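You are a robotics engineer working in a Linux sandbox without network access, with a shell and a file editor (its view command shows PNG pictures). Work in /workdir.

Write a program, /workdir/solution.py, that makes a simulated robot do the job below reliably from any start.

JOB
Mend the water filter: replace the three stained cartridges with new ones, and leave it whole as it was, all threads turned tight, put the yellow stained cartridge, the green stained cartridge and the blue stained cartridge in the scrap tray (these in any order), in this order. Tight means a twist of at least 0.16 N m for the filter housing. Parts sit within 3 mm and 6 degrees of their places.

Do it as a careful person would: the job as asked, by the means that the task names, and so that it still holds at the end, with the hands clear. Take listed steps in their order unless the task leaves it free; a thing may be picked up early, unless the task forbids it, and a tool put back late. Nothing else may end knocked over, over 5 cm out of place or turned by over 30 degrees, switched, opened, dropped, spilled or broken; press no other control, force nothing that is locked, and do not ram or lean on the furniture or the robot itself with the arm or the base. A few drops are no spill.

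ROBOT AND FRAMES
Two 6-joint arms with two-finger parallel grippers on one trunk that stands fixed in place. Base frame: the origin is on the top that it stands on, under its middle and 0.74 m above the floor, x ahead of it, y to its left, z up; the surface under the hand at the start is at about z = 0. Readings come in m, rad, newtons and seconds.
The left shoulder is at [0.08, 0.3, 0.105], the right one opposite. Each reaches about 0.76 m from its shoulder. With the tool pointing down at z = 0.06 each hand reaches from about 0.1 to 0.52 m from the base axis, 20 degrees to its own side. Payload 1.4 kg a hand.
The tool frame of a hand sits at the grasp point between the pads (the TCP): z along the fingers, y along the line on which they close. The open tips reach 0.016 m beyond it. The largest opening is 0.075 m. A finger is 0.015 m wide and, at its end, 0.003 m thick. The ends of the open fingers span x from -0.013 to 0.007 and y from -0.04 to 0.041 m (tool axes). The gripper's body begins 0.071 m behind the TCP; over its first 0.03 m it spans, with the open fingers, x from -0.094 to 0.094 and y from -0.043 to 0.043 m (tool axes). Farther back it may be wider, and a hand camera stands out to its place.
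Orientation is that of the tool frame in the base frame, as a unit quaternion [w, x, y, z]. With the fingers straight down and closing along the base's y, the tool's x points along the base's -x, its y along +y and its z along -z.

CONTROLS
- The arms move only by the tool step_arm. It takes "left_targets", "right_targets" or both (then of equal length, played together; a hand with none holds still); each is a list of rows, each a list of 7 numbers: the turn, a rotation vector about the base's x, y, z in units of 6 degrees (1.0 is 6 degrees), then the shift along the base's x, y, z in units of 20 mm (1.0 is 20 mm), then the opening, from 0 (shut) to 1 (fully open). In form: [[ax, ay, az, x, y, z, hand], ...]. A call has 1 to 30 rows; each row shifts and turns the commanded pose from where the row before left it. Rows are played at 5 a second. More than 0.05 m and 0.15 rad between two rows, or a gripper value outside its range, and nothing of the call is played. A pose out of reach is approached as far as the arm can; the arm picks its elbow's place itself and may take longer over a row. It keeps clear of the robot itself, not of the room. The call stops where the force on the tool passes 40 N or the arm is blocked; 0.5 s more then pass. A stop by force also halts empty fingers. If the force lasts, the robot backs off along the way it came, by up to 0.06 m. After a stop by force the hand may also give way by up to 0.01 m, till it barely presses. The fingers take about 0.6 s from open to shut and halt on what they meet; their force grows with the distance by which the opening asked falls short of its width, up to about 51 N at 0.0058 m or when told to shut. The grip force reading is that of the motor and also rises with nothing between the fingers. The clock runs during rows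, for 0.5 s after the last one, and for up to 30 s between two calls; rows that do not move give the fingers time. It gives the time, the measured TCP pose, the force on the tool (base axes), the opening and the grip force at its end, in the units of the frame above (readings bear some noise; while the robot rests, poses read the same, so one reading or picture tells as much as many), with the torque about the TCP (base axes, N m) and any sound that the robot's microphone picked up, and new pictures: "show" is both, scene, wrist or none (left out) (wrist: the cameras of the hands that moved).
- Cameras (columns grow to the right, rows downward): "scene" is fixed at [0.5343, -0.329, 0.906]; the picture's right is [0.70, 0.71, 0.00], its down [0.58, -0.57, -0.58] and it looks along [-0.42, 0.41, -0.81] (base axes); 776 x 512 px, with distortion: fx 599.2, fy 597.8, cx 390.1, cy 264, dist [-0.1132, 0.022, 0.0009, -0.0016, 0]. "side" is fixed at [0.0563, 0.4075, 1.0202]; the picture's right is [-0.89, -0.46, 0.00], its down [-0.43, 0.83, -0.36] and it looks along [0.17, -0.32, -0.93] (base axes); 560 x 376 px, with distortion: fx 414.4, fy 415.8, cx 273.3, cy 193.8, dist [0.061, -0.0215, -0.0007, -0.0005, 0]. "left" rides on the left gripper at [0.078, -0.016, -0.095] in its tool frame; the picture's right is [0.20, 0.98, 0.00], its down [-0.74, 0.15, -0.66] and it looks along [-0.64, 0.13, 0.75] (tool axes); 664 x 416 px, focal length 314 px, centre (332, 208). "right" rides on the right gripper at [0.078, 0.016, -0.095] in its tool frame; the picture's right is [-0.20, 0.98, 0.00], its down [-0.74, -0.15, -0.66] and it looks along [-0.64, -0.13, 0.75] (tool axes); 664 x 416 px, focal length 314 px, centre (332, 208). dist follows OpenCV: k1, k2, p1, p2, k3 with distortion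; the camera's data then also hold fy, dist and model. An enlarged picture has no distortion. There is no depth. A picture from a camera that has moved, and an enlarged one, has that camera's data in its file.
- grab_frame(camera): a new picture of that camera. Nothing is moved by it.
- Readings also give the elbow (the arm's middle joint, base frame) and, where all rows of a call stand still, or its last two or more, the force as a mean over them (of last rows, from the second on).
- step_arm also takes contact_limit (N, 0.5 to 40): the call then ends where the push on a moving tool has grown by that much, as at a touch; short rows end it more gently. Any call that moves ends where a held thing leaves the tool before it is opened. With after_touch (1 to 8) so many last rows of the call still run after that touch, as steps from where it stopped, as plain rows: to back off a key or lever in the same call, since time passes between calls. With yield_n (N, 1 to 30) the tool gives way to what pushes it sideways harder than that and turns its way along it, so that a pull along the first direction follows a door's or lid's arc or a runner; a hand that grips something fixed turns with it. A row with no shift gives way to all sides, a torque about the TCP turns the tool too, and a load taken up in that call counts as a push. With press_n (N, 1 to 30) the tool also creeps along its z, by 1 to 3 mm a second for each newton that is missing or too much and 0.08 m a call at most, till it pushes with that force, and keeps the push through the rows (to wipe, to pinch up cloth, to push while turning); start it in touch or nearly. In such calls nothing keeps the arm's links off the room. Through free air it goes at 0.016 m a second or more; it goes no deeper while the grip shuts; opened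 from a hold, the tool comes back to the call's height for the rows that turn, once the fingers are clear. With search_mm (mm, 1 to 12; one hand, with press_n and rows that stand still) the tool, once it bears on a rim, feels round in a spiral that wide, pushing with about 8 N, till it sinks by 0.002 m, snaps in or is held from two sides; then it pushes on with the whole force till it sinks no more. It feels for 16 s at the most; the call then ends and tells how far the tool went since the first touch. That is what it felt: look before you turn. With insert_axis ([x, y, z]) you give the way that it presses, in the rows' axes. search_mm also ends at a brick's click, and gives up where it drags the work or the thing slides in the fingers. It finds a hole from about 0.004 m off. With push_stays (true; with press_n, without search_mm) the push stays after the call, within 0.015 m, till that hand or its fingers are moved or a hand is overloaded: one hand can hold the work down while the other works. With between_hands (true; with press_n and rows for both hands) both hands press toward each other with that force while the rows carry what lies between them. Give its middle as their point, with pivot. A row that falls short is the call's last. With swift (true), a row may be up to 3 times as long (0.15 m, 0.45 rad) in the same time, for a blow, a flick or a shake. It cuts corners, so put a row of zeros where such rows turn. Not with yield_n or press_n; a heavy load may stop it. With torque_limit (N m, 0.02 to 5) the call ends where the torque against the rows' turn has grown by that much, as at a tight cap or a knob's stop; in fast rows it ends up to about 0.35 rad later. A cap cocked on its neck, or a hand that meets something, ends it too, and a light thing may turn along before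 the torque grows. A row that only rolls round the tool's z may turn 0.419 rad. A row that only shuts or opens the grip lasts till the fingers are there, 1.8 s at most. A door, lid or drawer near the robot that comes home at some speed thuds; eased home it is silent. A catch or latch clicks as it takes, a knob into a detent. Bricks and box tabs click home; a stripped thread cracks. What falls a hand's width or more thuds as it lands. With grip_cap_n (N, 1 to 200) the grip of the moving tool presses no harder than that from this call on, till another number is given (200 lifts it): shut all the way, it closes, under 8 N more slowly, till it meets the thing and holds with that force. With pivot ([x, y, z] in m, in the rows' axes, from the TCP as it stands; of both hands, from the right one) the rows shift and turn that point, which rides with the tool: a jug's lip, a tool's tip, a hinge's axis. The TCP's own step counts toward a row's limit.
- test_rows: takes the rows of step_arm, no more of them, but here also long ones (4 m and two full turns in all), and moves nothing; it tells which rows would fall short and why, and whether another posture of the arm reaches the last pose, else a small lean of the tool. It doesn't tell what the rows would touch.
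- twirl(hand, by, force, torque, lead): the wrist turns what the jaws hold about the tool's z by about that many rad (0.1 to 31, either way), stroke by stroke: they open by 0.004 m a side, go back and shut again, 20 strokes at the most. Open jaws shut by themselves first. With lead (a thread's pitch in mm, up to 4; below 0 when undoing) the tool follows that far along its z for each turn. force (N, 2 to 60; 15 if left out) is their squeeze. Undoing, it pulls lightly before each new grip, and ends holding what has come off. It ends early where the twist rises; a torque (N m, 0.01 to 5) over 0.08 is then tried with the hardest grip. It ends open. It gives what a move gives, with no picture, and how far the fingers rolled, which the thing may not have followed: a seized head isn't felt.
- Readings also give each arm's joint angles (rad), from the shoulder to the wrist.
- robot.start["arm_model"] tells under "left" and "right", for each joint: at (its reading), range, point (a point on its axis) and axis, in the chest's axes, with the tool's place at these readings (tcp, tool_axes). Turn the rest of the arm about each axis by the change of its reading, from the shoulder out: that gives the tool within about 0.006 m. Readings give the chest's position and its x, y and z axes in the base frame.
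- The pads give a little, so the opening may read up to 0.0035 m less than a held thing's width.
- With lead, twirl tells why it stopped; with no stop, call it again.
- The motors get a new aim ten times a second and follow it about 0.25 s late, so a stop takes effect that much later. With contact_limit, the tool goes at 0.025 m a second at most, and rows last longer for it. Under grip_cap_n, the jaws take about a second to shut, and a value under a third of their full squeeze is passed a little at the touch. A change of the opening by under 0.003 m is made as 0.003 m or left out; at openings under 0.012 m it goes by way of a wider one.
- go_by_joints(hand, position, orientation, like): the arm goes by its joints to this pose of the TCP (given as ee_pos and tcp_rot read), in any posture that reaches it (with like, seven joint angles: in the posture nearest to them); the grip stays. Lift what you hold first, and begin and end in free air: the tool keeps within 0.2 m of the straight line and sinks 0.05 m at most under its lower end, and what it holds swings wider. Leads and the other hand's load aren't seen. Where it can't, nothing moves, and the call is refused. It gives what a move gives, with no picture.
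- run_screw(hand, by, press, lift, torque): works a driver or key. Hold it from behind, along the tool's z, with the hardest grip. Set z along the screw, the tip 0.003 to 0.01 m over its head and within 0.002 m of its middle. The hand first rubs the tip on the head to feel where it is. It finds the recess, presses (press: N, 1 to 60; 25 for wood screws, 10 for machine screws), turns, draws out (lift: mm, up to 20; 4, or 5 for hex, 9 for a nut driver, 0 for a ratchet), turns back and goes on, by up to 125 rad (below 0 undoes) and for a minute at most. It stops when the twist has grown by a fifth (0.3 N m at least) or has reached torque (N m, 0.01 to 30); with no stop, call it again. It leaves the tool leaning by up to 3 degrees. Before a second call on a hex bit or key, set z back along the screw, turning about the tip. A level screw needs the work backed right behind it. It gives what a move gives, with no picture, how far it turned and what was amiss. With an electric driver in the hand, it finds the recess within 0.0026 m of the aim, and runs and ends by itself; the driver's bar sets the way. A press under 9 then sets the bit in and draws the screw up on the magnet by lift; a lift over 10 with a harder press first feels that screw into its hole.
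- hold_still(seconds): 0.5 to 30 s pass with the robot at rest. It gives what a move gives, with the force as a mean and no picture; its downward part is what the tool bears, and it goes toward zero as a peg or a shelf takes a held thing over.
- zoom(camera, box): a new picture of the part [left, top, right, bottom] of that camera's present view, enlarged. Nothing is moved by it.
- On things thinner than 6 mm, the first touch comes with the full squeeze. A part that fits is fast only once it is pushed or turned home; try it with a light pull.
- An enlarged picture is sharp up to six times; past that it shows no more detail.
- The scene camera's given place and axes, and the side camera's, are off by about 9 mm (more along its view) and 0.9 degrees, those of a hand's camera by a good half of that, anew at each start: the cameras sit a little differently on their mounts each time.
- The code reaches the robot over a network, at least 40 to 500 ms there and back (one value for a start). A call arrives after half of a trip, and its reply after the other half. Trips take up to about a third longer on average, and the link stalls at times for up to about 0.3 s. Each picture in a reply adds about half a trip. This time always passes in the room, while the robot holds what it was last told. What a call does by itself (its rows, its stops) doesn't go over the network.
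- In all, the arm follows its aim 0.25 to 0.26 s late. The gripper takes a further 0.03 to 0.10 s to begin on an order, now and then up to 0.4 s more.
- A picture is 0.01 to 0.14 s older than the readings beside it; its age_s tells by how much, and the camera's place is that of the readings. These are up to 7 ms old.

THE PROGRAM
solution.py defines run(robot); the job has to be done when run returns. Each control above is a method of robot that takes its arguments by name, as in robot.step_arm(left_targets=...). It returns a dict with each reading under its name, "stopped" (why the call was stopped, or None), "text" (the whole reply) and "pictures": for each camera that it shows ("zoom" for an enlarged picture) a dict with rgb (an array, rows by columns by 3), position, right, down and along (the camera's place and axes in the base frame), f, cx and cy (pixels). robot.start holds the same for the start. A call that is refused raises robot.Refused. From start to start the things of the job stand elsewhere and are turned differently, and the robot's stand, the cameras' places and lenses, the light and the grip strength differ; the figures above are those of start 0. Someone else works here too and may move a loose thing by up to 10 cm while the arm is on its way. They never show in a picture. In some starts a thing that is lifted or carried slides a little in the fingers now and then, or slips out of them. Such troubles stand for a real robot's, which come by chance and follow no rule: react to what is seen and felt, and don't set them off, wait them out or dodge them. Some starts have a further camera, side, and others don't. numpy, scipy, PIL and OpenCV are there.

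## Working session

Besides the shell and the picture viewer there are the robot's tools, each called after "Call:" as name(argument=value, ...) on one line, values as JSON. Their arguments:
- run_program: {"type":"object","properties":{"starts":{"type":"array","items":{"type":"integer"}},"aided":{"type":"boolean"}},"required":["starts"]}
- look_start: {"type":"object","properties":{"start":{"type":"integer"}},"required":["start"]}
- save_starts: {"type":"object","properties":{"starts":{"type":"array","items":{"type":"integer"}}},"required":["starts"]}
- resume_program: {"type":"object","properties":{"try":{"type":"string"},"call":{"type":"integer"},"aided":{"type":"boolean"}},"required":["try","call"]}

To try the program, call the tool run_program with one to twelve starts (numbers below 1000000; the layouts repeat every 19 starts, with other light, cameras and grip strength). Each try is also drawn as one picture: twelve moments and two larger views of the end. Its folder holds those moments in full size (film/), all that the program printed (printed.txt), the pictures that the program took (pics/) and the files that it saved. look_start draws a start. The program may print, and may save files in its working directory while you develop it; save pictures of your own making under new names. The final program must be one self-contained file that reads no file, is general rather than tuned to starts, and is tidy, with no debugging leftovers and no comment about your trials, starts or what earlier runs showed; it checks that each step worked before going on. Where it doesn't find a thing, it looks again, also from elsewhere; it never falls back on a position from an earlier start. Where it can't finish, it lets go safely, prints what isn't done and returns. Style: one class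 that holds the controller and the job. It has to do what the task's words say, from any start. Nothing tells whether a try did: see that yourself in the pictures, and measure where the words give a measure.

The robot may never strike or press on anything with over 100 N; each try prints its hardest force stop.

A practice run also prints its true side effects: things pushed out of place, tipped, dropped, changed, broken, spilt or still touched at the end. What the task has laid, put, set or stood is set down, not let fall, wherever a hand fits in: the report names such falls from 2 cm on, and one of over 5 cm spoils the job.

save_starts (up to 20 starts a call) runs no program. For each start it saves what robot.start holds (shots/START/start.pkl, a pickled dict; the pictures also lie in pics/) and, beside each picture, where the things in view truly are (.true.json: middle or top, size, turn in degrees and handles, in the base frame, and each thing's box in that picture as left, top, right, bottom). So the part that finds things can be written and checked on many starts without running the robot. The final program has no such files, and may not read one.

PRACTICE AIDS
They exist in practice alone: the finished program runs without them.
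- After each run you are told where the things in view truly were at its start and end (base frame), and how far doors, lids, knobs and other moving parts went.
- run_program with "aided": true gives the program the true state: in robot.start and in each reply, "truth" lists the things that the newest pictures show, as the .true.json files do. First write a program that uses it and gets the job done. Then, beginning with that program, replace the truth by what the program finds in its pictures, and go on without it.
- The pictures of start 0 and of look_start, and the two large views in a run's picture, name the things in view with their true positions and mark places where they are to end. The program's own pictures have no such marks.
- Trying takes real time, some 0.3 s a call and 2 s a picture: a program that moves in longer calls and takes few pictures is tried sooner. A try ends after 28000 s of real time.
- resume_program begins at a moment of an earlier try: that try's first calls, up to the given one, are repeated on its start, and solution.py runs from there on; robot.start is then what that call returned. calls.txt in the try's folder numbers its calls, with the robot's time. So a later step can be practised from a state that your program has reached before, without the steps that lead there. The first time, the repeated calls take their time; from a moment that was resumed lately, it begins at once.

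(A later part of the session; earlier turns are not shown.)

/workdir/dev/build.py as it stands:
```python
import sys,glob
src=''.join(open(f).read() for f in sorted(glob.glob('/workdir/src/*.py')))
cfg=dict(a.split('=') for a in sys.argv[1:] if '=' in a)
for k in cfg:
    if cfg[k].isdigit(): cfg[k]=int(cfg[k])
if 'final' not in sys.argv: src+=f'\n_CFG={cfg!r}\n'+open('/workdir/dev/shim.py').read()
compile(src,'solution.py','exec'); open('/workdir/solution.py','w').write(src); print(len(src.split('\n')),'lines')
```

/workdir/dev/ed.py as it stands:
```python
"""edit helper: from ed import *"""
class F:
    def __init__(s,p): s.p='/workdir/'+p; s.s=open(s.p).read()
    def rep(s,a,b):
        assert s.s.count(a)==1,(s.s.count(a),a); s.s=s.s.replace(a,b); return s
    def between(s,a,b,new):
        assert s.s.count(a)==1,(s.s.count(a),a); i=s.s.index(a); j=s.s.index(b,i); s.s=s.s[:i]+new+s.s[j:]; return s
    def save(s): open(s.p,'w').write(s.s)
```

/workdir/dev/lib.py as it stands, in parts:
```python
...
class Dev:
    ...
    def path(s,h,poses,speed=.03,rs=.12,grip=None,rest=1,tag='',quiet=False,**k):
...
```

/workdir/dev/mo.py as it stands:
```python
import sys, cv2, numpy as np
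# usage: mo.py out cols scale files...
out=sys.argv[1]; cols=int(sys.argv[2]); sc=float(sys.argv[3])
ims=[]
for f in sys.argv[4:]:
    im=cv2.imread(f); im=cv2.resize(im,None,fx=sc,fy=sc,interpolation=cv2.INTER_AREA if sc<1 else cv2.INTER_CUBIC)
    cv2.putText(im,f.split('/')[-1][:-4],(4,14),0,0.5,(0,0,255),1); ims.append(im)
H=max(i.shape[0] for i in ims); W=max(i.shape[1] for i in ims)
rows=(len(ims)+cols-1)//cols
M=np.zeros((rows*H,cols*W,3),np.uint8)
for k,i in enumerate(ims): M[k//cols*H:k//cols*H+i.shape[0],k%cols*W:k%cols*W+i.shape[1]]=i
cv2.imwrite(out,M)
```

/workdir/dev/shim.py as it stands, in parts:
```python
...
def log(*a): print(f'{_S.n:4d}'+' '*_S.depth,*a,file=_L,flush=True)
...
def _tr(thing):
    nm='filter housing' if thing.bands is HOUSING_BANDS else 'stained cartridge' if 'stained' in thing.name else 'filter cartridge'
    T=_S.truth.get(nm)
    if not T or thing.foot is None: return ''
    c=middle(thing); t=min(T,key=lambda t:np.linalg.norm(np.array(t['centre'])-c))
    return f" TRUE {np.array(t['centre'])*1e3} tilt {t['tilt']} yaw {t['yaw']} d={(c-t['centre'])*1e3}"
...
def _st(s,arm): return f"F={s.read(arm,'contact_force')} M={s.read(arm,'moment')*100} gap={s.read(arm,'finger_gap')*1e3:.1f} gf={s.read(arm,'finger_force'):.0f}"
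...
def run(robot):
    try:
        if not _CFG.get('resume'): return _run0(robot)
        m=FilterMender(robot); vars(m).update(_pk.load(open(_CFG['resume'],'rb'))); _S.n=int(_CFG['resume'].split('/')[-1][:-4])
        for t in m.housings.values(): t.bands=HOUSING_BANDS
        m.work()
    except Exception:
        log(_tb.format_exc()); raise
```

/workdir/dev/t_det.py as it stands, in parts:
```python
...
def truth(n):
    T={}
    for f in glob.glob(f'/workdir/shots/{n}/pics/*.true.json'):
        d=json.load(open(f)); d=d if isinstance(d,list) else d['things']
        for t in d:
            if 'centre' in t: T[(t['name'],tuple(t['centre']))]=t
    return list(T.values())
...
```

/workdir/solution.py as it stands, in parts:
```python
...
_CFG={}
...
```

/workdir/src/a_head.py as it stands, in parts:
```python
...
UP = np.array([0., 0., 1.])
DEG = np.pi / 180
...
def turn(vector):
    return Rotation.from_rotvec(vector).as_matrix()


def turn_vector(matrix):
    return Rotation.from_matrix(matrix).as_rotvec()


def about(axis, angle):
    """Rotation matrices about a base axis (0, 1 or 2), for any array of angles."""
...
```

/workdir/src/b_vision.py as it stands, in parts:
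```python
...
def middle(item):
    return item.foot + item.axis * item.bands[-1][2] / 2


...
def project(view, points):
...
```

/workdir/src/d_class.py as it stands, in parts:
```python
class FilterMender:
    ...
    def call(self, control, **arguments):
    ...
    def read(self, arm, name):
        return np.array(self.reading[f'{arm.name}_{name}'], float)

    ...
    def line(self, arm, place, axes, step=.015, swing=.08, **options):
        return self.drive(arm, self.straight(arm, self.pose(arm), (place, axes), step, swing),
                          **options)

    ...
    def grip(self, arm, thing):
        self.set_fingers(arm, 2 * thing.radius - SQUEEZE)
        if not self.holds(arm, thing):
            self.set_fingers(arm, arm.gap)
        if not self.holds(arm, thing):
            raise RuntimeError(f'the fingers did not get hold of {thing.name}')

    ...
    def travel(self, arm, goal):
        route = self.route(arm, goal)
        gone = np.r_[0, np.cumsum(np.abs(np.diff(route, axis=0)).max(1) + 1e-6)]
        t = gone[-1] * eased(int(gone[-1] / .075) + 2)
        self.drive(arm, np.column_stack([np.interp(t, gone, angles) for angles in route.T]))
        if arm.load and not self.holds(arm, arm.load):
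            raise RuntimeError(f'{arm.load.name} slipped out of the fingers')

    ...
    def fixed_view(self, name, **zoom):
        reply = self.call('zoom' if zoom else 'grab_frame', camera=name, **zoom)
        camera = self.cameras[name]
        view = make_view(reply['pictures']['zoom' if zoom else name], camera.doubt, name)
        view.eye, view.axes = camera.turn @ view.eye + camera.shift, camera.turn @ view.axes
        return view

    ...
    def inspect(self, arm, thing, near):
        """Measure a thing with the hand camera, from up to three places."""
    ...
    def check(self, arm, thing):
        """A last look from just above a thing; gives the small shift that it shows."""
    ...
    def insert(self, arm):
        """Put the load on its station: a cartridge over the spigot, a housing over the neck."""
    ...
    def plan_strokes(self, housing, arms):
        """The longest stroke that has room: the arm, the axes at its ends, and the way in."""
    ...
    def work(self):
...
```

```bash
cd /workdir; for n in 6 9 13 15; do echo "=== $n"; L=runs/022_start$n/log.txt; k=$(grep -n "held thing" $L | head -1 | cut -d: -f1); sed -n "$((k-9)),$((k+1))p" $L | cut -c1-190; done
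```

```text
=== 6
 277  line l [404.8 102.8 143.2] e=[ 1.5  2.3 -3.2] er=[0.1 3.2 3.2] F=[-5.9  6.2 -1.1] M=[-57. -30.  -8.] gap=57.1 gf=28
 279  line l [404.8 102.8 143.4] e=[ 2.5 -0.2 -3.1] er=[ 0.  -0.1  1.8] F=[-5.5  1.  -4.2] M=[ 5. -9.  4.] gap=74.9 gf=0
 280  = grip F=[-4.   0.9 -0.6] M=[ 9. -5.  4.] gap=57.1 gf=28
 281  line l [404.8 102.8 144.4] e=[ 1.6  2.7 -3.5] er=[-0.3  3.3  3.3] F=[-4.9  5.9  0. ] M=[-55. -17.  -6.] gap=57.1 gf=29
 283  line l [404.8 102.8 144.5] e=[ 0.8 -0.3 -0.9] er=[-0.3  0.   1.6] F=[-5.2  2.3 -2.8] M=[ 3. -6.  5.] gap=74.9 gf=0
 284  = grip F=[-5.5  1.9  0.2] M=[  4. -18.   4.] gap=56.6 gf=28
 285  line l [404.8 102.8 145.5] e=[8.3 1.  4.2] er=[0.1 0.9 2.5] F=[-4.4  3.5 -1.6] M=[ -8. -10. -11.] gap=56.6 gf=29
 287  line l [404.8 102.8 145.3] e=[ 1.1 -1.1 -0.5] er=[-0.1 -0.1  1.3] F=[-6.4  2.7 -3.9] M=[ 2. -6.  9.] gap=74.6 gf=0
 288  = grip F=[-2.7  0.7 -0.1] M=[13. -1.  3.] gap=57.1 gf=29
 289   !! step_arm stopped in row 12 (left hand): the held thing left the tool; the commanded pose is now the measured one ['stopped in row 12 (left hand): the held thing left the tool; the 
 290 PRINT Setback: the left arm was stopped in row 12 (left hand): the held thing left the tool; the commanded pose is now the measured one.
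=== 9
 118      fit n5 w0 edges 290 share 0.88 score 0.99 d=[ 1.5 -0.8  0. ] cam [-0.1  0.   0. ] [ 0.1 -0.   0. ]
 118     = filter True [397.9  94.9  34. ] 89.8
 118     fit n1 w0 edges 83 share 0.89 score 0.98 d=[-1.1  1.7  0.1] cam [ 0.1 -0.1 -0. ] [-0. -0. -0.]
 118    = the housing of the blue station station seated True foot [397.5   0.2  40.5] tilt 0.1 off [-0.1  0.3  6.5] TRUE [395.  -3.  99.] tilt 0 yaw 95.0 d=[2.5 3.3 0.5]
 119   travel l [397.4   0.4 200.5] az -48 tilt 35 e=[ 2.2 -0.2 -1.4] clr 30
 120    fit n1 w0 edges 52 share 0.93 score 1.00 d=[-0.4  0.7  0. ] cam [ 0.  -0.   0.5] [-0. -0. -0.]
 120   = check [-0.4  0.7  0. ]  TRUE [395.  -3.  99.] tilt 0 yaw 95.0 d=[2.  4.  0.5]
 121   line l [397.    1.1 145.5] e=[ 0.7 -1.8 -0.7] er=[ 0.1  0.  -0.4] F=[ 3.8 -4.   1.9] M=[7. 3. 7.] gap=75.0 gf=0
 122   = grip F=[ 4.3 -4.4  2.2] M=[5. 3. 6.] gap=56.9 gf=31
 123    !! step_arm stopped in row 12 (left hand): the held thing left the tool; the commanded pose is now the measured one ['stopped in row 12 (left hand): the held thing left the tool; the
 124 PRINT Setback: the left arm was stopped in row 12 (left hand): the held thing left the tool; the commanded pose is now the measured one.
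=== 13
 138      fit n5 w0 edges 267 share 0.88 score 1.00 d=[-0.1  1.1 -0. ] cam [-0. -0.  1.] [ 0.  -0.2 -0. ]
 138     = filter True [349.3 -11.7  34. ] 89.7
 138     fit n1 w0 edges 52 share 0.72 score 1.00 d=[ 0.8 -0.5 -0.5] cam [-0.  0.  0.] [ 0.  0. -0.]
 138    = the blue stained cartridge station seated True foot [ 349.5 -107.3   33.5] tilt 0.6 off [ 0.8 -0.5 -0.5] TRUE [ 345. -103.   82.] tilt 0 yaw -90.0 d=[ 4.3 -3.9 -1. ]
 139   travel l [ 349.2 -106.6  161.5] az -60 tilt 26 e=[ 1.1 -0.4  1.9] clr 27
 140    fit n1 w0 edges 49 share 0.66 score 0.91 d=[0.2 1.3 0. ] cam [-0.  -0.1  0.9] [-0. -0. -0.]
 140   = check [0.2 1.3 0. ]  TRUE [ 345. -103.   82.] tilt 0 yaw -90.0 d=[ 4.5 -2.6 -1. ]
 142   line l [ 349.4 -105.4  106.5] e=[-0.7 -0.6 -1.1] er=[0.  0.1 0.1] F=[ 2.8 -6.4  2. ] M=[9. 0. 9.] gap=74.9 gf=0
 143   = grip F=[ 2.5 -6.   0.7] M=[6. 1. 5.] gap=35.3 gf=30
 144    !! step_arm stopped in row 8 (left hand): the held thing left the tool; the commanded pose is now the measured one ['stopped in row 8 (left hand): the held thing left the tool; the c
 145 PRINT Setback: the left arm was stopped in row 8 (left hand): the held thing left the tool; the commanded pose is now the measured one.
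=== 15
 337    travel l [190. 119. 155.] az -51 tilt 9 e=[ 0.4 -3.4  0.4] clr 22
 338      fit n1 w0 edges 102 share 0.89 score 0.89 d=[-1.4 -1.   0.3] cam [ 0.   0.  -0.1] [ 0.1 -0.   0. ]
 338     = the housing of the green station table seated False foot [226.2  98.9   1.6] tilt 0.2 TRUE [226. 101.  59.] tilt 0 yaw 111.0 d=[ 0.3 -1.8  1.6]
 338    = the housing of the green station table seated False foot [226.2  98.9   1.6] tilt 0.2 TRUE [226. 101.  59.] tilt 0 yaw 111.0 d=[ 0.3 -1.8  1.6]
 339   travel l [226.3  99.3 161.6] az -50 tilt 30 e=[-1.4 -1.8  3.3] clr 30
 340    fit n1 w0 edges 45 share 0.82 score 0.87 d=[0.  1.3 0. ] cam [-0.  -0.1  0.5] [-0. -0. -0.]
 340   = check [0.  1.3 0. ]  TRUE [226. 101.  59.] tilt 0 yaw 111.0 d=[ 0.3 -0.6  1.6]
 341   line l [226.4 100.6 106.6] e=[-1.2 -0.6 -0.4] er=[ 0.2  0.2 -0.1] F=[-1.7 -0.9  1.5] M=[11. -2. 10.] gap=74.6 gf=0
 342   = grip F=[-2.4  0.2  4.9] M=[ 7. 11.  1.] gap=57.1 gf=25
 343    !! step_arm stopped in row 8 (left hand): the held thing left the tool; the commanded pose is now the measured one ['stopped in row 8 (left hand): the held thing left the tool; the c
 344 PRINT Setback: the left arm was stopped in row 8 (left hand): the held thing left the tool; the commanded pose is now the measured one.
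```

```bash
cd /workdir; L=runs/022_start6/log.txt;  sed -n '/^ 290 PRINT/,/^ 312/p' $L | cut -c1-170; grep -n "^ *\(285\|289\|290\|299\|300\)\b" runs/022_start6/calls.txt | cut -c1-200; echo; sed -n '/^ 145 PRINT/,/^ 150/p' runs/022_start13/log.txt | cut -c1-200 | head -20; grep -n "PRINT\|!!\|^ *[0-9]* > " runs/022_start13/log.txt | sed -n '6,30p' | cut -c1-150
```

```text
 290 PRINT Setback: the left arm was stopped in row 12 (left hand): the held thing left the tool; the commanded pose is now the measured one.
 290 > free_hands
 292 ---- t=644 real=784 cpu=30
 292 > unscrew the housing of the green station
 292  > inspect left the housing of the green station .
 293   travel l [328.3 112.2 180.6] az -36 tilt 10 e=[-1.1  1.2  0.8] clr 28
 294     fit n5 w0 edges 276 share 0.89 score 0.98 d=[-3.1 -0.8 -0. ] cam [0.1 0.  0.7] [ 0.  -0.2  0. ]
 294    = filter True [404.2 104.4  34. ] 90.7
 294    fit n1 w0 edges 81 share 0.84 score 0.98 d=[ 1.9  2.2 -0.7] cam [-0.2 -0.1  0. ] [-0.  0. -0.]
 294   = the housing of the green station station seated True foot [404.1 104.1  39.6] tilt 0.3 off [-0.  -0.3  5.6] TRUE [395.  92.  99.] tilt 0 yaw 3.0 d=[ 9.4 12.  -0.
 295  travel l [404.1 104.1 189.6] az -30 tilt 25 e=[  3.2  -1.  -12. ] clr 20
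 296   fit n1 w0 edges 59 share 0.86 score 1.00 d=[1.6 2.5 0. ] cam [-0.1 -0.2  0.7] [-0.  -0.1 -0. ]
 296  = check [1.6 2.5 0. ]  TRUE [395.  92.  99.] tilt 0 yaw 3.0 d=[11.  14.6 -0.4]
 297  line l [405.7 106.7 144.6] e=[ 0.3 -1.4  1.9] er=[-0.3  0.1 -0.3] F=[ 4.4 -3.7  2. ] M=[ 0.  8. -8.] gap=74.6 gf=0
 298  line l [405.7 106.7 144.6] e=[ 0.4 -2.5  4.1] er=[-0.7 -0.2 -1.8] F=[-4.8  2.  -3.2] M=[ 4. -7.  7.] gap=74.6 gf=0
 299  = grip F=[-4.3  1.2 -0.4] M=[  5. -10.   6.] gap=57.1 gf=30
 300   !! step_arm stopped in row 13 (left hand): the held thing left the tool; the commanded pose is now the measured one ['stopped in row 13 (left hand): the held thing
 301 PRINT Setback: the left arm was stopped in row 13 (left hand): the held thing left the tool; the commanded pose is now the measured one.
 301 > free_hands
 303 ---- t=664 real=808 cpu=31
 303 > unscrew the housing of the green station
 303  > inspect left the housing of the green station .
 304   travel l [341.8 110.6 187.3] az -34 tilt 14 e=[1.  3.1 2. ] clr 23
 305     fit n5 w0 edges 268 share 0.87 score 0.98 d=[1.1 0.2 0. ] cam [-0.  -0.   0.5] [ 0.1 -0.1 -0. ]
 305    = filter True [405.1 104.6  34. ] 90.8
 305    fit n1 w0 edges 85 share 0.85 score 1.00 d=[-1.1 -2.1  0.1] cam [ 0.1  0.1 -0. ] [ 0. -0.  0.]
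 305   = the housing of the green station station seated True foot [405.5 104.8  39.7] tilt 0.1 off [0.4 0.2 5.7] TRUE [395.  92.  99.] tilt 0 yaw 3.0 d=[10.6 12.8 -0.3]
 306  travel l [405.4 104.8 189.7] az -30 tilt 25 e=[-1.4 -2.7 -3.2] clr 20
 307   fit n1 w0 edges 57 share 0.86 score 1.00 d=[-0.1  0.2  0. ] cam [ 0.  -0.   0.4] [ 0. -0. -0.]
 307  = check [-0.1  0.2  0. ]  TRUE [395.  92.  99.] tilt 0 yaw 3.0 d=[10.4 13.1 -0.3]
 308  line l [405.3 105.  144.7] e=[-0.3 -1.2  2.9] er=[-0.4  0.2  0. ] F=[ 4.2 -3.   1.8] M=[11.  5. -3.] gap=74.6 gf=0
 309  line l [405.3 105.  144.7] e=[-0.7 -0.8  3. ] er=[-0.1 -0.2 -0.6] F=[-4.9  1.  -2.9] M=[ 2. -7.  2.] gap=74.6 gf=0
 310  = grip F=[-4.9  0.8  0.3] M=[16.  4.  5.] gap=57.1 gf=30
 311   !! step_arm stopped in row 12 (left hand): the held thing left the tool; the commanded pose is now the measured one ['stopped in row 12 (left hand): the held thing
 312 PRINT Setback: the left arm was stopped in row 12 (left hand): the held thing left the tool; the commanded pose is now the measured one.
285:285 629.0 s step_arm
289:289 640.2 s step_arm
290:290 641.0 s go_by_joints
299:299 656.7 s step_arm
300:300 660.2 s step_arm

 145 PRINT Setback: the left arm was stopped in row 8 (left hand): the held thing left the tool; the commanded pose is now the measured one.
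 145 > free_hands
 147 ---- t=306 real=345 cpu=20
 147 > find_things
 149  travel l [163.8 491.  224.1] az 64 tilt 22 e=[-2.6 -5.2  2.4] clr 76
 152   fit n1 w0 edges 9 share 0.14 score 0.43 d=[-1.2  1.5  0.1] cam [ 0.  -0.1 -0.3] [-0. -0.  0.]
 152   fit n1 w1 edges 27 share 0.42 score 0.71 d=[-2.7  3.8  0.1] cam [ 0.1 -0.2 -0.3] [-0. -0.  0.]
 153   fit n1 w0 edges 18 share 0.19 score 0.62 d=[-0.3  0.5  0. ] cam [ 0.  -0.  -0.1] [-0.  0. -0.]
 153   fit n1 w1 edges 18 share 0.19 score 0.62 d=[-0.3  0.5  0. ] cam [ 0.  -0.  -0.1] [-0.  0. -0.]
 154  travel l [276.2 369.2 224.1] az 19 tilt 22 e=[-3.3 -1.6 -3.7] clr 76
 155  travel r [ 277.1 -382.9  232.3] az -19 tilt 26 e=[-0.2  0.9 -3.8] clr 88
 158   fit n1 w0 edges 9 share 0.14 score 0.44 d=[-0.7  1.6 -0. ] cam [ 0.  -0.1  0. ] [ 0. -0.  0.]
 158   fit n1 w1 edges 27 share 0.42 score 0.72 d=[-2.8  3.8  0.1] cam [ 0.1 -0.2 -0.3] [-0. -0.  0.]
 159  travel l [ 16.2 503.4 224.1] az 104 tilt 22 e=[-3.6  6.5 16.1] clr 76
 160  travel r [  -3.6 -529.5  232.3] az -104 tilt 26 e=[0.3 5.4 3.1] clr 88
 163   fit n1 w0 edges 9 share 0.14 score 0.44 d=[-0.7  1.6 -0. ] cam [ 0.  -0.1  0. ] [ 0. -0. -0.]
 163   fit n1 w1 edges 27 share 0.42 score 0.72 d=[-2.8  3.8  0.1] cam [ 0.1 -0.2 -0.3] [-0. -0.  0.]
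 164  travel r [ 156.1 -515.3  232.3] az -64 tilt 26 e=[-1.5 -3.  -1.4] clr 88
 165  travel l [186.1 429.8 224.4] az 49 tilt 22 e=[-0.9 -5.2 -0.2] clr 59
 167  travel l [249.4 294.8 224.4] az -1 tilt 22 e=[-1.8  0.6 -5.5] clr 59
62:  46 > unscrew the housing of the blue station
121: 113 > park the housing of the blue station station
152: 134 > park the blue stained cartridge tray
166: 144    !! step_arm stopped in row 8 (left hand): the held thing left the tool; the commanded pose is now the measured one ['stopped in row 8 (lef
167: 145 PRINT Setback: the left arm was stopped in row 8 (left hand): the held thing left the tool; the commanded pose is now the measured one.
168: 145 > free_hands
170: 147 > find_things
193: 172 > transfer the new blue cartridge station
267: 229 PRINT Setback: the new blue cartridge does not come down.
268: 229 > free_hands
270: 230 > transfer the new blue cartridge station
304: 257 PRINT Setback: the new blue cartridge does not come down.
305: 257 > free_hands
307: 258 > transfer the new blue cartridge station
326: 269 > transfer the new blue cartridge station
372: 300    !! step_arm stopped in row 22 (left hand): the arm was blocked; the commanded pose is now the measured one ['stops so far: 1', 'stopped in
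373: 301    !! go_by_joints None ['stops so far: 1']
374: 301 PRINT Setback: the left arm was stopped in row 22 (left hand): the arm was blocked; the commanded pose is now the measured one.
375: 301 > free_hands
376: 302  !! step_arm None ['stops so far: 1']
378: 302 > transfer the new blue cartridge station
383: 305     !! step_arm None ['stops so far: 1']
388: 307     !! step_arm None ['stops so far: 1']
390: 308     !! step_arm None ['stops so far: 1']
392: 309     !! step_arm None ['stops so far: 1']
```

```bash
cd /workdir; python - <<'E'
import sys; sys.path.insert(0,'dev')
from ed import *
F('dev/shim.py').rep("        m.work()\n","        if _CFG.get('hook'): return exec(open(_CFG['hook']).read(),{**globals(),'m':m,'robot':robot})\n        m.work()\n").save()
E
cat > dev/h1.py <<'E'
arm=m.arms[0]; h=m.housings['green']
strokes=m.plan_strokes(h,[arm]); m.inspect(arm,h,strokes.hover); strokes=m.plan_strokes(h,[arm]); first,last=strokes.ends
m.travel(arm,strokes.hover); m.check(arm,h); place=h.foot+h.grip_height*UP
m.line(arm,place,strokes.entry); m.line(arm,place,first); m.grip(arm,h)
spin=turn_vector(last@first.T)
def show():
    r=m.call('grab_frame',camera='left'); m.call('zoom',camera='scene',box=[int(x) for x in (*(px-[60,40]),*(px+[60,40]))]); log(_tr(h))
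px=project(m.fixed_view('scene'),middle(h))
show()
for k in range(1,9):
    try: m.line(arm,place,turn(spin*k/8)@first,learn=0)
    except RuntimeError as e: log(e,_st(m,arm))
    show()
E
python dev/build.py resume=/workdir/runs/022_start6/cp/292.pkl hook=/workdir/dev/h1.py
```

```text
1736 lines
```

Call:
resume_program(try="022_start6", call=292, aided=true)

```text
start 6: the program ran to its end; ended at 678 s after 36 calls; force stops 0; side effects: filter housing2 is still touched; picture: runs/023_start6/film.png
truly, at the start (base frame, m): filter cartridge middle [0.252, -0.287, 0.048], turned 8.0 degrees; filter cartridge middle [0.236, 0.038, 0.048], turned -170.0 degrees; filter cartridge middle [0.234, -0.103, 0.048], turned -11.0 degrees; filter housing middle [0.395, 0.187, 0.093], turned -90.0 degrees; filter housing middle [0.395, 0.092, 0.093], turned -90.0 degrees; filter housing middle [0.395, -0.003, 0.093], turned -90.0 degrees; stained cartridge middle [0.395, 0.187, 0.082], turned -90.0 degrees; stained cartridge middle [0.395, 0.092, 0.082], turned -90.0 degrees; stained cartridge middle [0.395, -0.003, 0.082], turned -90.0 degrees; filter scrap top [0.345, 0.365, 0.004], turned -90.0 degrees; scrap tray middle [0.345, 0.365, 0.02], turned -90.0 degrees; leaflet middle [0.588, 0.302, 0.133], turned -89.0 degrees; filter base middle [0.395, 0.065, 0.085], turned -90.0 degrees; limiter ring middle [0.255, -0.485, 0.005], turned -90.0 degrees; swivel spout middle [0.395, -0.563, 0.052], turned 0.0 degrees; spout rest middle [0.395, -0.563, 0.023], turned 0.0 degrees
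truly, at the end (base frame, m): filter cartridge middle [0.252, -0.287, 0.048], turned 8.0 degrees; filter cartridge middle [0.395, -0.003, 0.082], turned -11.0 degrees; filter housing middle [0.395, 0.187, 0.093], turned -90.0 degrees; filter housing middle [0.395, 0.092, 0.099], turned 3.0 degrees; filter housing middle [0.395, -0.003, 0.093], turned 88.0 degrees; stained cartridge middle [0.395, 0.187, 0.082], turned -90.0 degrees; stained cartridge middle [0.395, 0.092, 0.082], turned -89.0 degrees; stained cartridge middle [0.14, -0.033, 0.048], turned -111.0 degrees; filter scrap top [0.345, 0.365, 0.004], turned -90.0 degrees; filter base middle [0.395, 0.065, 0.085], turned -90.0 degrees; limiter ring middle [0.255, -0.485, 0.005], turned -90.0 degrees; glide ring middle [0.255, -0.575, 0.004], turned -90.0 degrees; leaflet middle [0.588, 0.302, 0.133], turned -89.0 degrees; foot ring middle [0.255, -0.675, 0.006], turned -90.0 degrees; swivel spout middle [0.395, -0.563, 0.052], turned 0.0 degrees; scrap tray middle [0.345, 0.365, 0.02], turned -90.0 degrees
```

```bash
cd /workdir; tail -24 runs/023_start6/log.txt | cut -c1-170; P=runs/023_start6/pics; python dev/mo.py /tmp/m.png 4 0.65 $(ls $P/*left.png | tail -9 | sed -n '1p;4p;7p;9p') $(ls $P/*zoom.png | tail -9 | sed -n '1p;4p;7p;9p')
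```

```text
 296  fit n1 w0 edges 57 share 0.83 score 1.00 d=[1.5 1.8 0. ] cam [-0.1 -0.1  0.1] [-0. -0. -0.]
 296 = check [1.5 1.8 0. ]  TRUE [395.  92.  99.] tilt 0 yaw 3.0 d=[11.3 13.6 -0.1]
 297 line l [406.2 105.5 144.9] e=[-1.5 -2.7 -0.3] er=[-0.6  0.4 -0.6] F=[ 4.3 -2.8  1.6] M=[ 4.  8. -7.] gap=74.6 gf=0
 298 line l [406.2 105.5 144.9] e=[-0.1 -0.1  3.7] er=[-0.2 -0.1 -1.6] F=[-5.7  1.7 -3.4] M=[ 3. -8.  0.] gap=74.6 gf=0
 299 = grip F=[-5.6  0.8  0.2] M=[  2. -20.  11.] gap=57.1 gf=28
 302  TRUE [395.  92.  99.] tilt 0 yaw 3.0 d=[11.3 13.6 -0.1]
 303 line l [406.2 105.5 144.9] e=[-0.6 -2.4  2.8] er=[-1.  -1.1 -5.2] F=[ 5.2 -1.5  3.9] M=[   5.   19. -103.] gap=56.9 gf=28
 305  TRUE [395.  92.  99.] tilt 0 yaw 3.0 d=[11.3 13.6 -0.1]
 306 line l [406.2 105.5 144.9] e=[ 0.9 -9.9  2.9] er=[-2.2 -1.7 -5.8] F=[ 4.3 -2.6  1. ] M=[  4.   6. -96.] gap=56.6 gf=27
 308  TRUE [395.  92.  99.] tilt 0 yaw 3.0 d=[11.3 13.6 -0.1]
 309  !! step_arm stopped in row 6 (left hand): the held thing left the tool; the commanded pose is now the measured one ['stopped in row 6 (left hand): the held thing le
 310 the left arm was stopped in row 6 (left hand): the held thing left the tool; the commanded pose is now the measured one F=[-0.4 -0.3  0. ] M=[ 0. -2.  2.] gap=53.8 g
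 312  TRUE [395.  92.  99.] tilt 0 yaw 3.0 d=[11.3 13.6 -0.1]
 313 line l [406.2 105.5 144.9] e=[ 12.  -10.4   5.4] er=[-2.7 -2.5 -1.8] F=[ 8.6 -6.4  1.2] M=[  8.   3. -26.] gap=54.2 gf=5
 315  TRUE [395.  92.  99.] tilt 0 yaw 3.0 d=[11.3 13.6 -0.1]
 316 line l [406.2 105.5 144.9] e=[14.6 -6.6  6.2] er=[-2.4 -3.  -0.9] F=[ 6.2 -4.6  0.5] M=[ -3.  -5. -19.] gap=54.0 gf=4
 318  TRUE [395.  92.  99.] tilt 0 yaw 3.0 d=[11.3 13.6 -0.1]
 319  !! step_arm stopped in row 5 (left hand): the held thing left the tool; the commanded pose is now the measured one ['stopped in row 5 (left hand): the held thing le
 320 the left arm was stopped in row 5 (left hand): the held thing left the tool; the commanded pose is now the measured one F=[ 0.3  0.4 -0.2] M=[0. 2. 2.] gap=53.8 gf=2
 322  TRUE [395.  92.  99.] tilt 0 yaw 3.0 d=[11.3 13.6 -0.1]
 323 line l [406.2 105.5 144.9] e=[14.6  3.8  7. ] er=[ 0.  -2.6  0.7] F=[-2.4  4.6  0.1] M=[ -7.  -1. -15.] gap=53.8 gf=3
 325  TRUE [395.  92.  99.] tilt 0 yaw 3.0 d=[11.3 13.6 -0.1]
 326 line l [406.2 105.5 144.9] e=[12.3  8.2  6.8] er=[ 0.8 -2.7  0.9] F=[-1.4  4.6 -0.6] M=[ -6.  -2. -20.] gap=54.0 gf=3
 328  TRUE [395.  92.  99.] tilt 0 yaw 3.0 d=[11.3 13.6 -0.1]
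```

View /tmp/m.png

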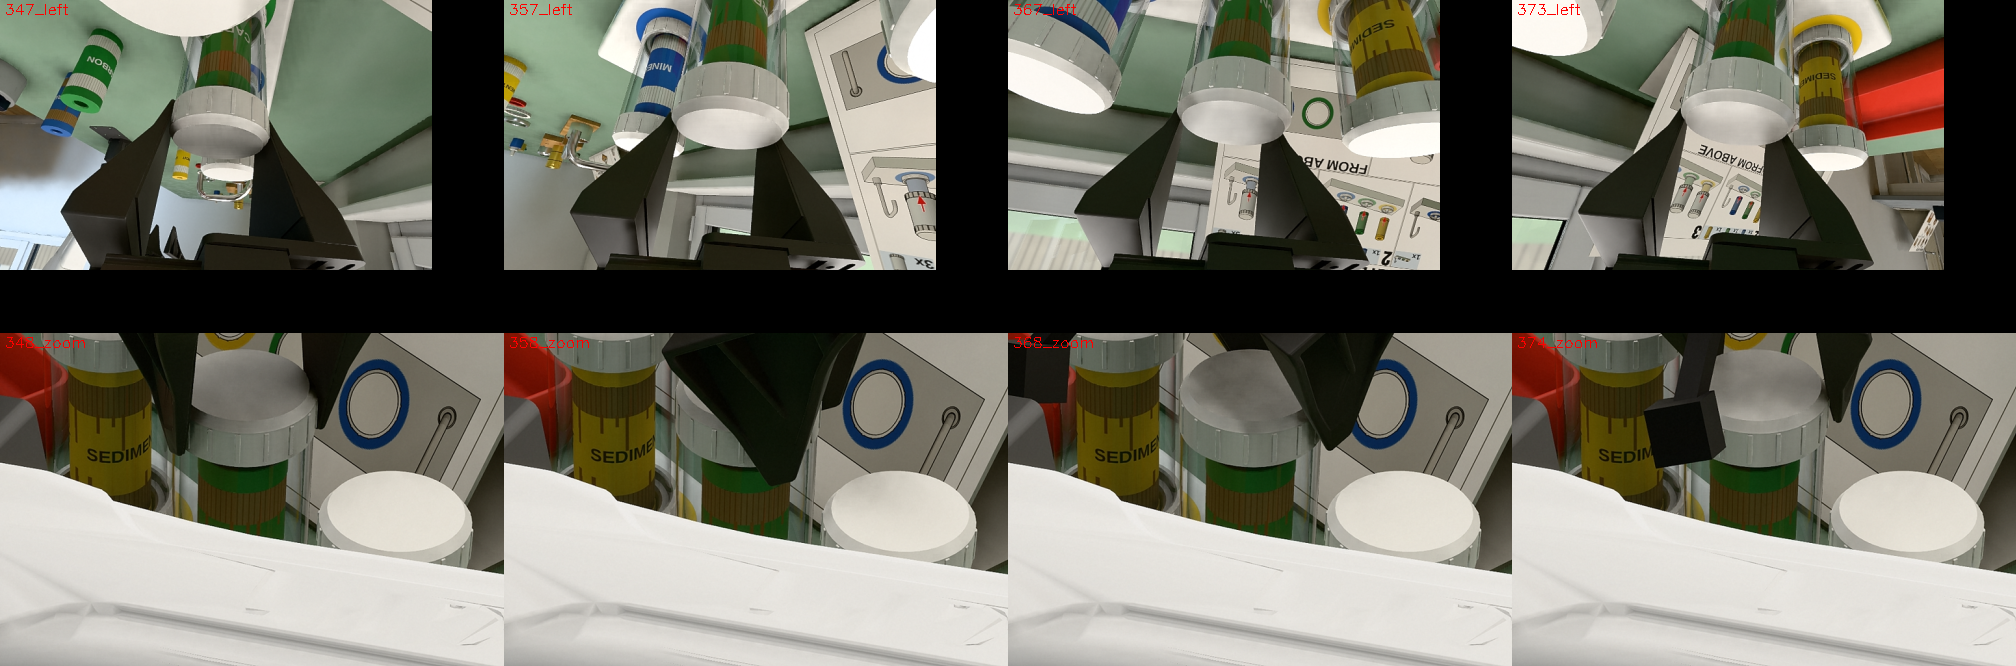

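```bash
cd /workdir; cat > dev/h1.py <<'E'
arm=m.arms[0]; h=m.housings['green']
strokes=m.plan_strokes(h,[arm]); m.inspect(arm,h,strokes.hover); strokes=m.plan_strokes(h,[arm]); first,last=strokes.ends
m.travel(arm,strokes.hover); m.check(arm,h); place=h.foot+h.grip_height*UP
E=strokes.entry
m.line(arm,place,E); m.grip(arm,h)
def go(dz,a):
    try: m.line(arm,place+dz*UP,about(2,a*DEG)@E,learn=0,step=.004)
    except RuntimeError as e: log(e,_st(m,arm))
    m.call('grab_frame',camera='left'); log(dz,a,_tr(h),[t for t in _S.truth['filter housing'] if abs(t['centre'][1]-.092)<.02][0].keys() if dz==.005 else '')
for dz,a in [(.005,0),(.01,0),(.015,0),(.015,6),(.015,12),(.005,0),(0,-10),(0,-20),(0,-30),(0,-10),(0,10),(0,20)]: go(dz,a)
E
python dev/build.py resume=/workdir/runs/022_start6/cp/292.pkl hook=/workdir/dev/h1.py
```

```text
1736 lines
```

Call:
resume_program(try="022_start6", call=292, aided=true)

```text
start 6: the program ran to its end; ended at 672 s after 30 calls; force stops 0; side effects: filter housing2 is still touched; picture: runs/024_start6/film.png
truly, at the start (base frame, m): filter cartridge middle [0.252, -0.287, 0.048], turned 8.0 degrees; filter cartridge middle [0.236, 0.038, 0.048], turned -170.0 degrees; filter cartridge middle [0.234, -0.103, 0.048], turned -11.0 degrees; filter housing middle [0.395, 0.187, 0.093], turned -90.0 degrees; filter housing middle [0.395, 0.092, 0.093], turned -90.0 degrees; filter housing middle [0.395, -0.003, 0.093], turned -90.0 degrees; stained cartridge middle [0.395, 0.187, 0.082], turned -90.0 degrees; stained cartridge middle [0.395, 0.092, 0.082], turned -90.0 degrees; stained cartridge middle [0.395, -0.003, 0.082], turned -90.0 degrees; filter scrap top [0.345, 0.365, 0.004], turned -90.0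 degrees; scrap tray middle [0.345, 0.365, 0.02], turned -90.0 degrees; leaflet middle [0.588, 0.302, 0.133], turned -89.0 degrees; filter base middle [0.395, 0.065, 0.085], turned -90.0 degrees; limiter ring middle [0.255, -0.485, 0.005], turned -90.0 degrees; swivel spout middle [0.395, -0.563, 0.052], turned 0.0 degrees; spout rest middle [0.395, -0.563, 0.023], turned 0.0 degrees
truly, at the end (base frame, m): filter cartridge middle [0.252, -0.287, 0.048], turned 8.0 degrees; filter cartridge middle [0.394, -0.002, 0.082], turned -11.0 degrees; filter housing middle [0.395, 0.187, 0.093], turned -90.0 degrees; filter housing middle [0.395, 0.092, 0.099], turned 23.0 degrees; filter housing middle [0.395, -0.003, 0.093], turned 88.0 degrees; stained cartridge middle [0.395, 0.187, 0.082], turned -90.0 degrees; stained cartridge middle [0.395, 0.092, 0.082], turned -89.0 degrees; stained cartridge middle [0.14, -0.033, 0.048], turned -111.0 degrees; filter scrap top [0.345, 0.365, 0.004], turned -90.0 degrees; filter base middle [0.395, 0.065, 0.085], turned -90.0 degrees; limiter ring middle [0.255, -0.485, 0.005], turned -90.0 degrees; glide ring middle [0.255, -0.575, 0.004], turned -90.0 degrees; leaflet middle [0.588, 0.302, 0.133], turned -89.0 degrees; foot ring middle [0.255, -0.675, 0.006], turned -90.0 degrees; swivel spout middle [0.395, -0.563, 0.052], turned 0.0 degrees; scrap tray middle [0.345, 0.365, 0.02], turned -90.0 degrees
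```

```bash
cd /workdir; tail -26 runs/024_start6/log.txt | cut -c1-190
```

```text
 297 line l [405.7 105.6 144.7] e=[-1.1 -1.8  1.3] er=[-0.4  0.3 -0.8] F=[ 4.3 -2.5  1.6] M=[ 4.  8. -8.] gap=74.6 gf=0
 298 = grip F=[ 3.8 -3.7  1.5] M=[33. -7. -2.] gap=57.1 gf=29
 299 line l [405.7 105.6 149.7] e=[ 0.3 -0.5  8.1] er=[-0.3 -0.4 -0.3] F=[ 0.1  0.  -2.1] M=[-12.  -4.  -6.] gap=57.1 gf=29
 300 0.005 0  TRUE [393.  93. 112.] tilt 0 yaw 3.0 d=[ 13.   12.6 -13.3] dict_keys(['name', 'centre', 'size', 'yaw', 'tilt', 'foot_top_z'])
 301 line l [405.7 105.6 154.7] e=[-2.8  0.7 -2. ] er=[ 0.5  1.  -0.3] F=[-1.7  0.3  6.2] M=[-5.  1. -9.] gap=57.1 gf=29
 302 0.01 0  TRUE [391.  94. 106.] tilt 1 yaw 3.0 d=[15.  11.6 -7.3] 
 303 line l [405.7 105.6 159.7] e=[-0.9  0.9  5.7] er=[ 0.   0.5 -0.1] F=[ 0.8 -0.4 -3.3] M=[-6. -8. -6.] gap=57.1 gf=29
 304 0.015 0  TRUE [392.  93. 119.] tilt 0 yaw 3.0 d=[ 14.   12.6 -20.3] 
 305 line l [405.7 105.6 159.7] e=[0.7 1.6 0.3] er=[-0.3  0.3 -0.2] F=[ 5.1 -2.6  2.1] M=[-1. 13. -7.] gap=57.1 gf=29
 306 0.015 6  TRUE [396.  94. 113.] tilt 0 yaw 9.0 d=[ 10.   11.6 -14.3] 
 307 line l [405.7 105.6 159.7] e=[0.4 3.7 0.3] er=[0.5 1.1 0.3] F=[-3.4  3.6 -4.4] M=[-6.  0. -8.] gap=57.1 gf=30
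 308 0.015 12  TRUE [395.  98. 114.] tilt 1 yaw 16.0 d=[ 11.    7.6 -15.3] 
 309 line l [405.7 105.6 149.7] e=[-1.   1.3  1.9] er=[ 0.3 -0.  -1.8] F=[ 3.6 -3.1  1.8] M=[10.  3.  7.] gap=57.1 gf=29
 310 0.005 0  TRUE [394.  94. 105.] tilt 1 yaw 1.0 d=[12.  11.6 -6.3] dict_keys(['name', 'centre', 'size', 'yaw', 'tilt', 'foot_top_z'])
 311 line l [405.7 105.6 144.7] e=[-0.3 -1.4  1.7] er=[-0.1 -0.2 -1.4] F=[-2.7  0.   5.1] M=[4. 9. 9.] gap=57.1 gf=28
 312 0 -10  TRUE [395.  92.  99.] tilt 0 yaw -8.0 d=[11.  13.6 -0.3] 
 313 line l [405.7 105.6 144.7] e=[ 0.1 -1.2  0.9] er=[ 0.5  0.5 -1.4] F=[-4.6  1.5 -4.4] M=[-1. -3. 11.] gap=57.1 gf=29
 314 0 -20  TRUE [395.  92.  99.] tilt 0 yaw -18.0 d=[11.  13.6 -0.3] 
 315 line l [405.7 105.6 144.7] e=[-0.5 -1.4  1.1] er=[-0.4 -0.2 -1.3] F=[-1.2 -0.1 -3.5] M=[ 1. 19. 13.] gap=57.1 gf=29
 316 0 -30  TRUE [395.  92.  99.] tilt 0 yaw -28.0 d=[11.  13.6 -0.3] 
 317 line l [405.7 105.6 144.7] e=[-0.  -1.2  1.1] er=[-0.4 -0.2 -0.6] F=[ 3.6 -3.1  2.5] M=[-2.  5. -8.] gap=57.1 gf=29
 318 0 -10  TRUE [395.  92.  99.] tilt 0 yaw -7.0 d=[11.  13.6 -0.3] 
 319 line l [405.7 105.6 144.7] e=[0.6 3.7 5.9] er=[-0.6  0.5  0.1] F=[-3.2  3.8 -1.4] M=[-14.  -4.  -9.] gap=57.1 gf=29
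 320 0 10  TRUE [395.  96. 105.] tilt 1 yaw 14.0 d=[11.   9.6 -6.3] 
 321 line l [405.7 105.6 144.7] e=[-0.1 -0.9  1. ] er=[-0.9  0.5 -0.4] F=[-1.1  1.2  5.8] M=[ -3.   8. -11.] gap=57.1 gf=30
 322 0 20  TRUE [395.  92.  99.] tilt 0 yaw 23.0 d=[11.  13.6 -0.3] 
```

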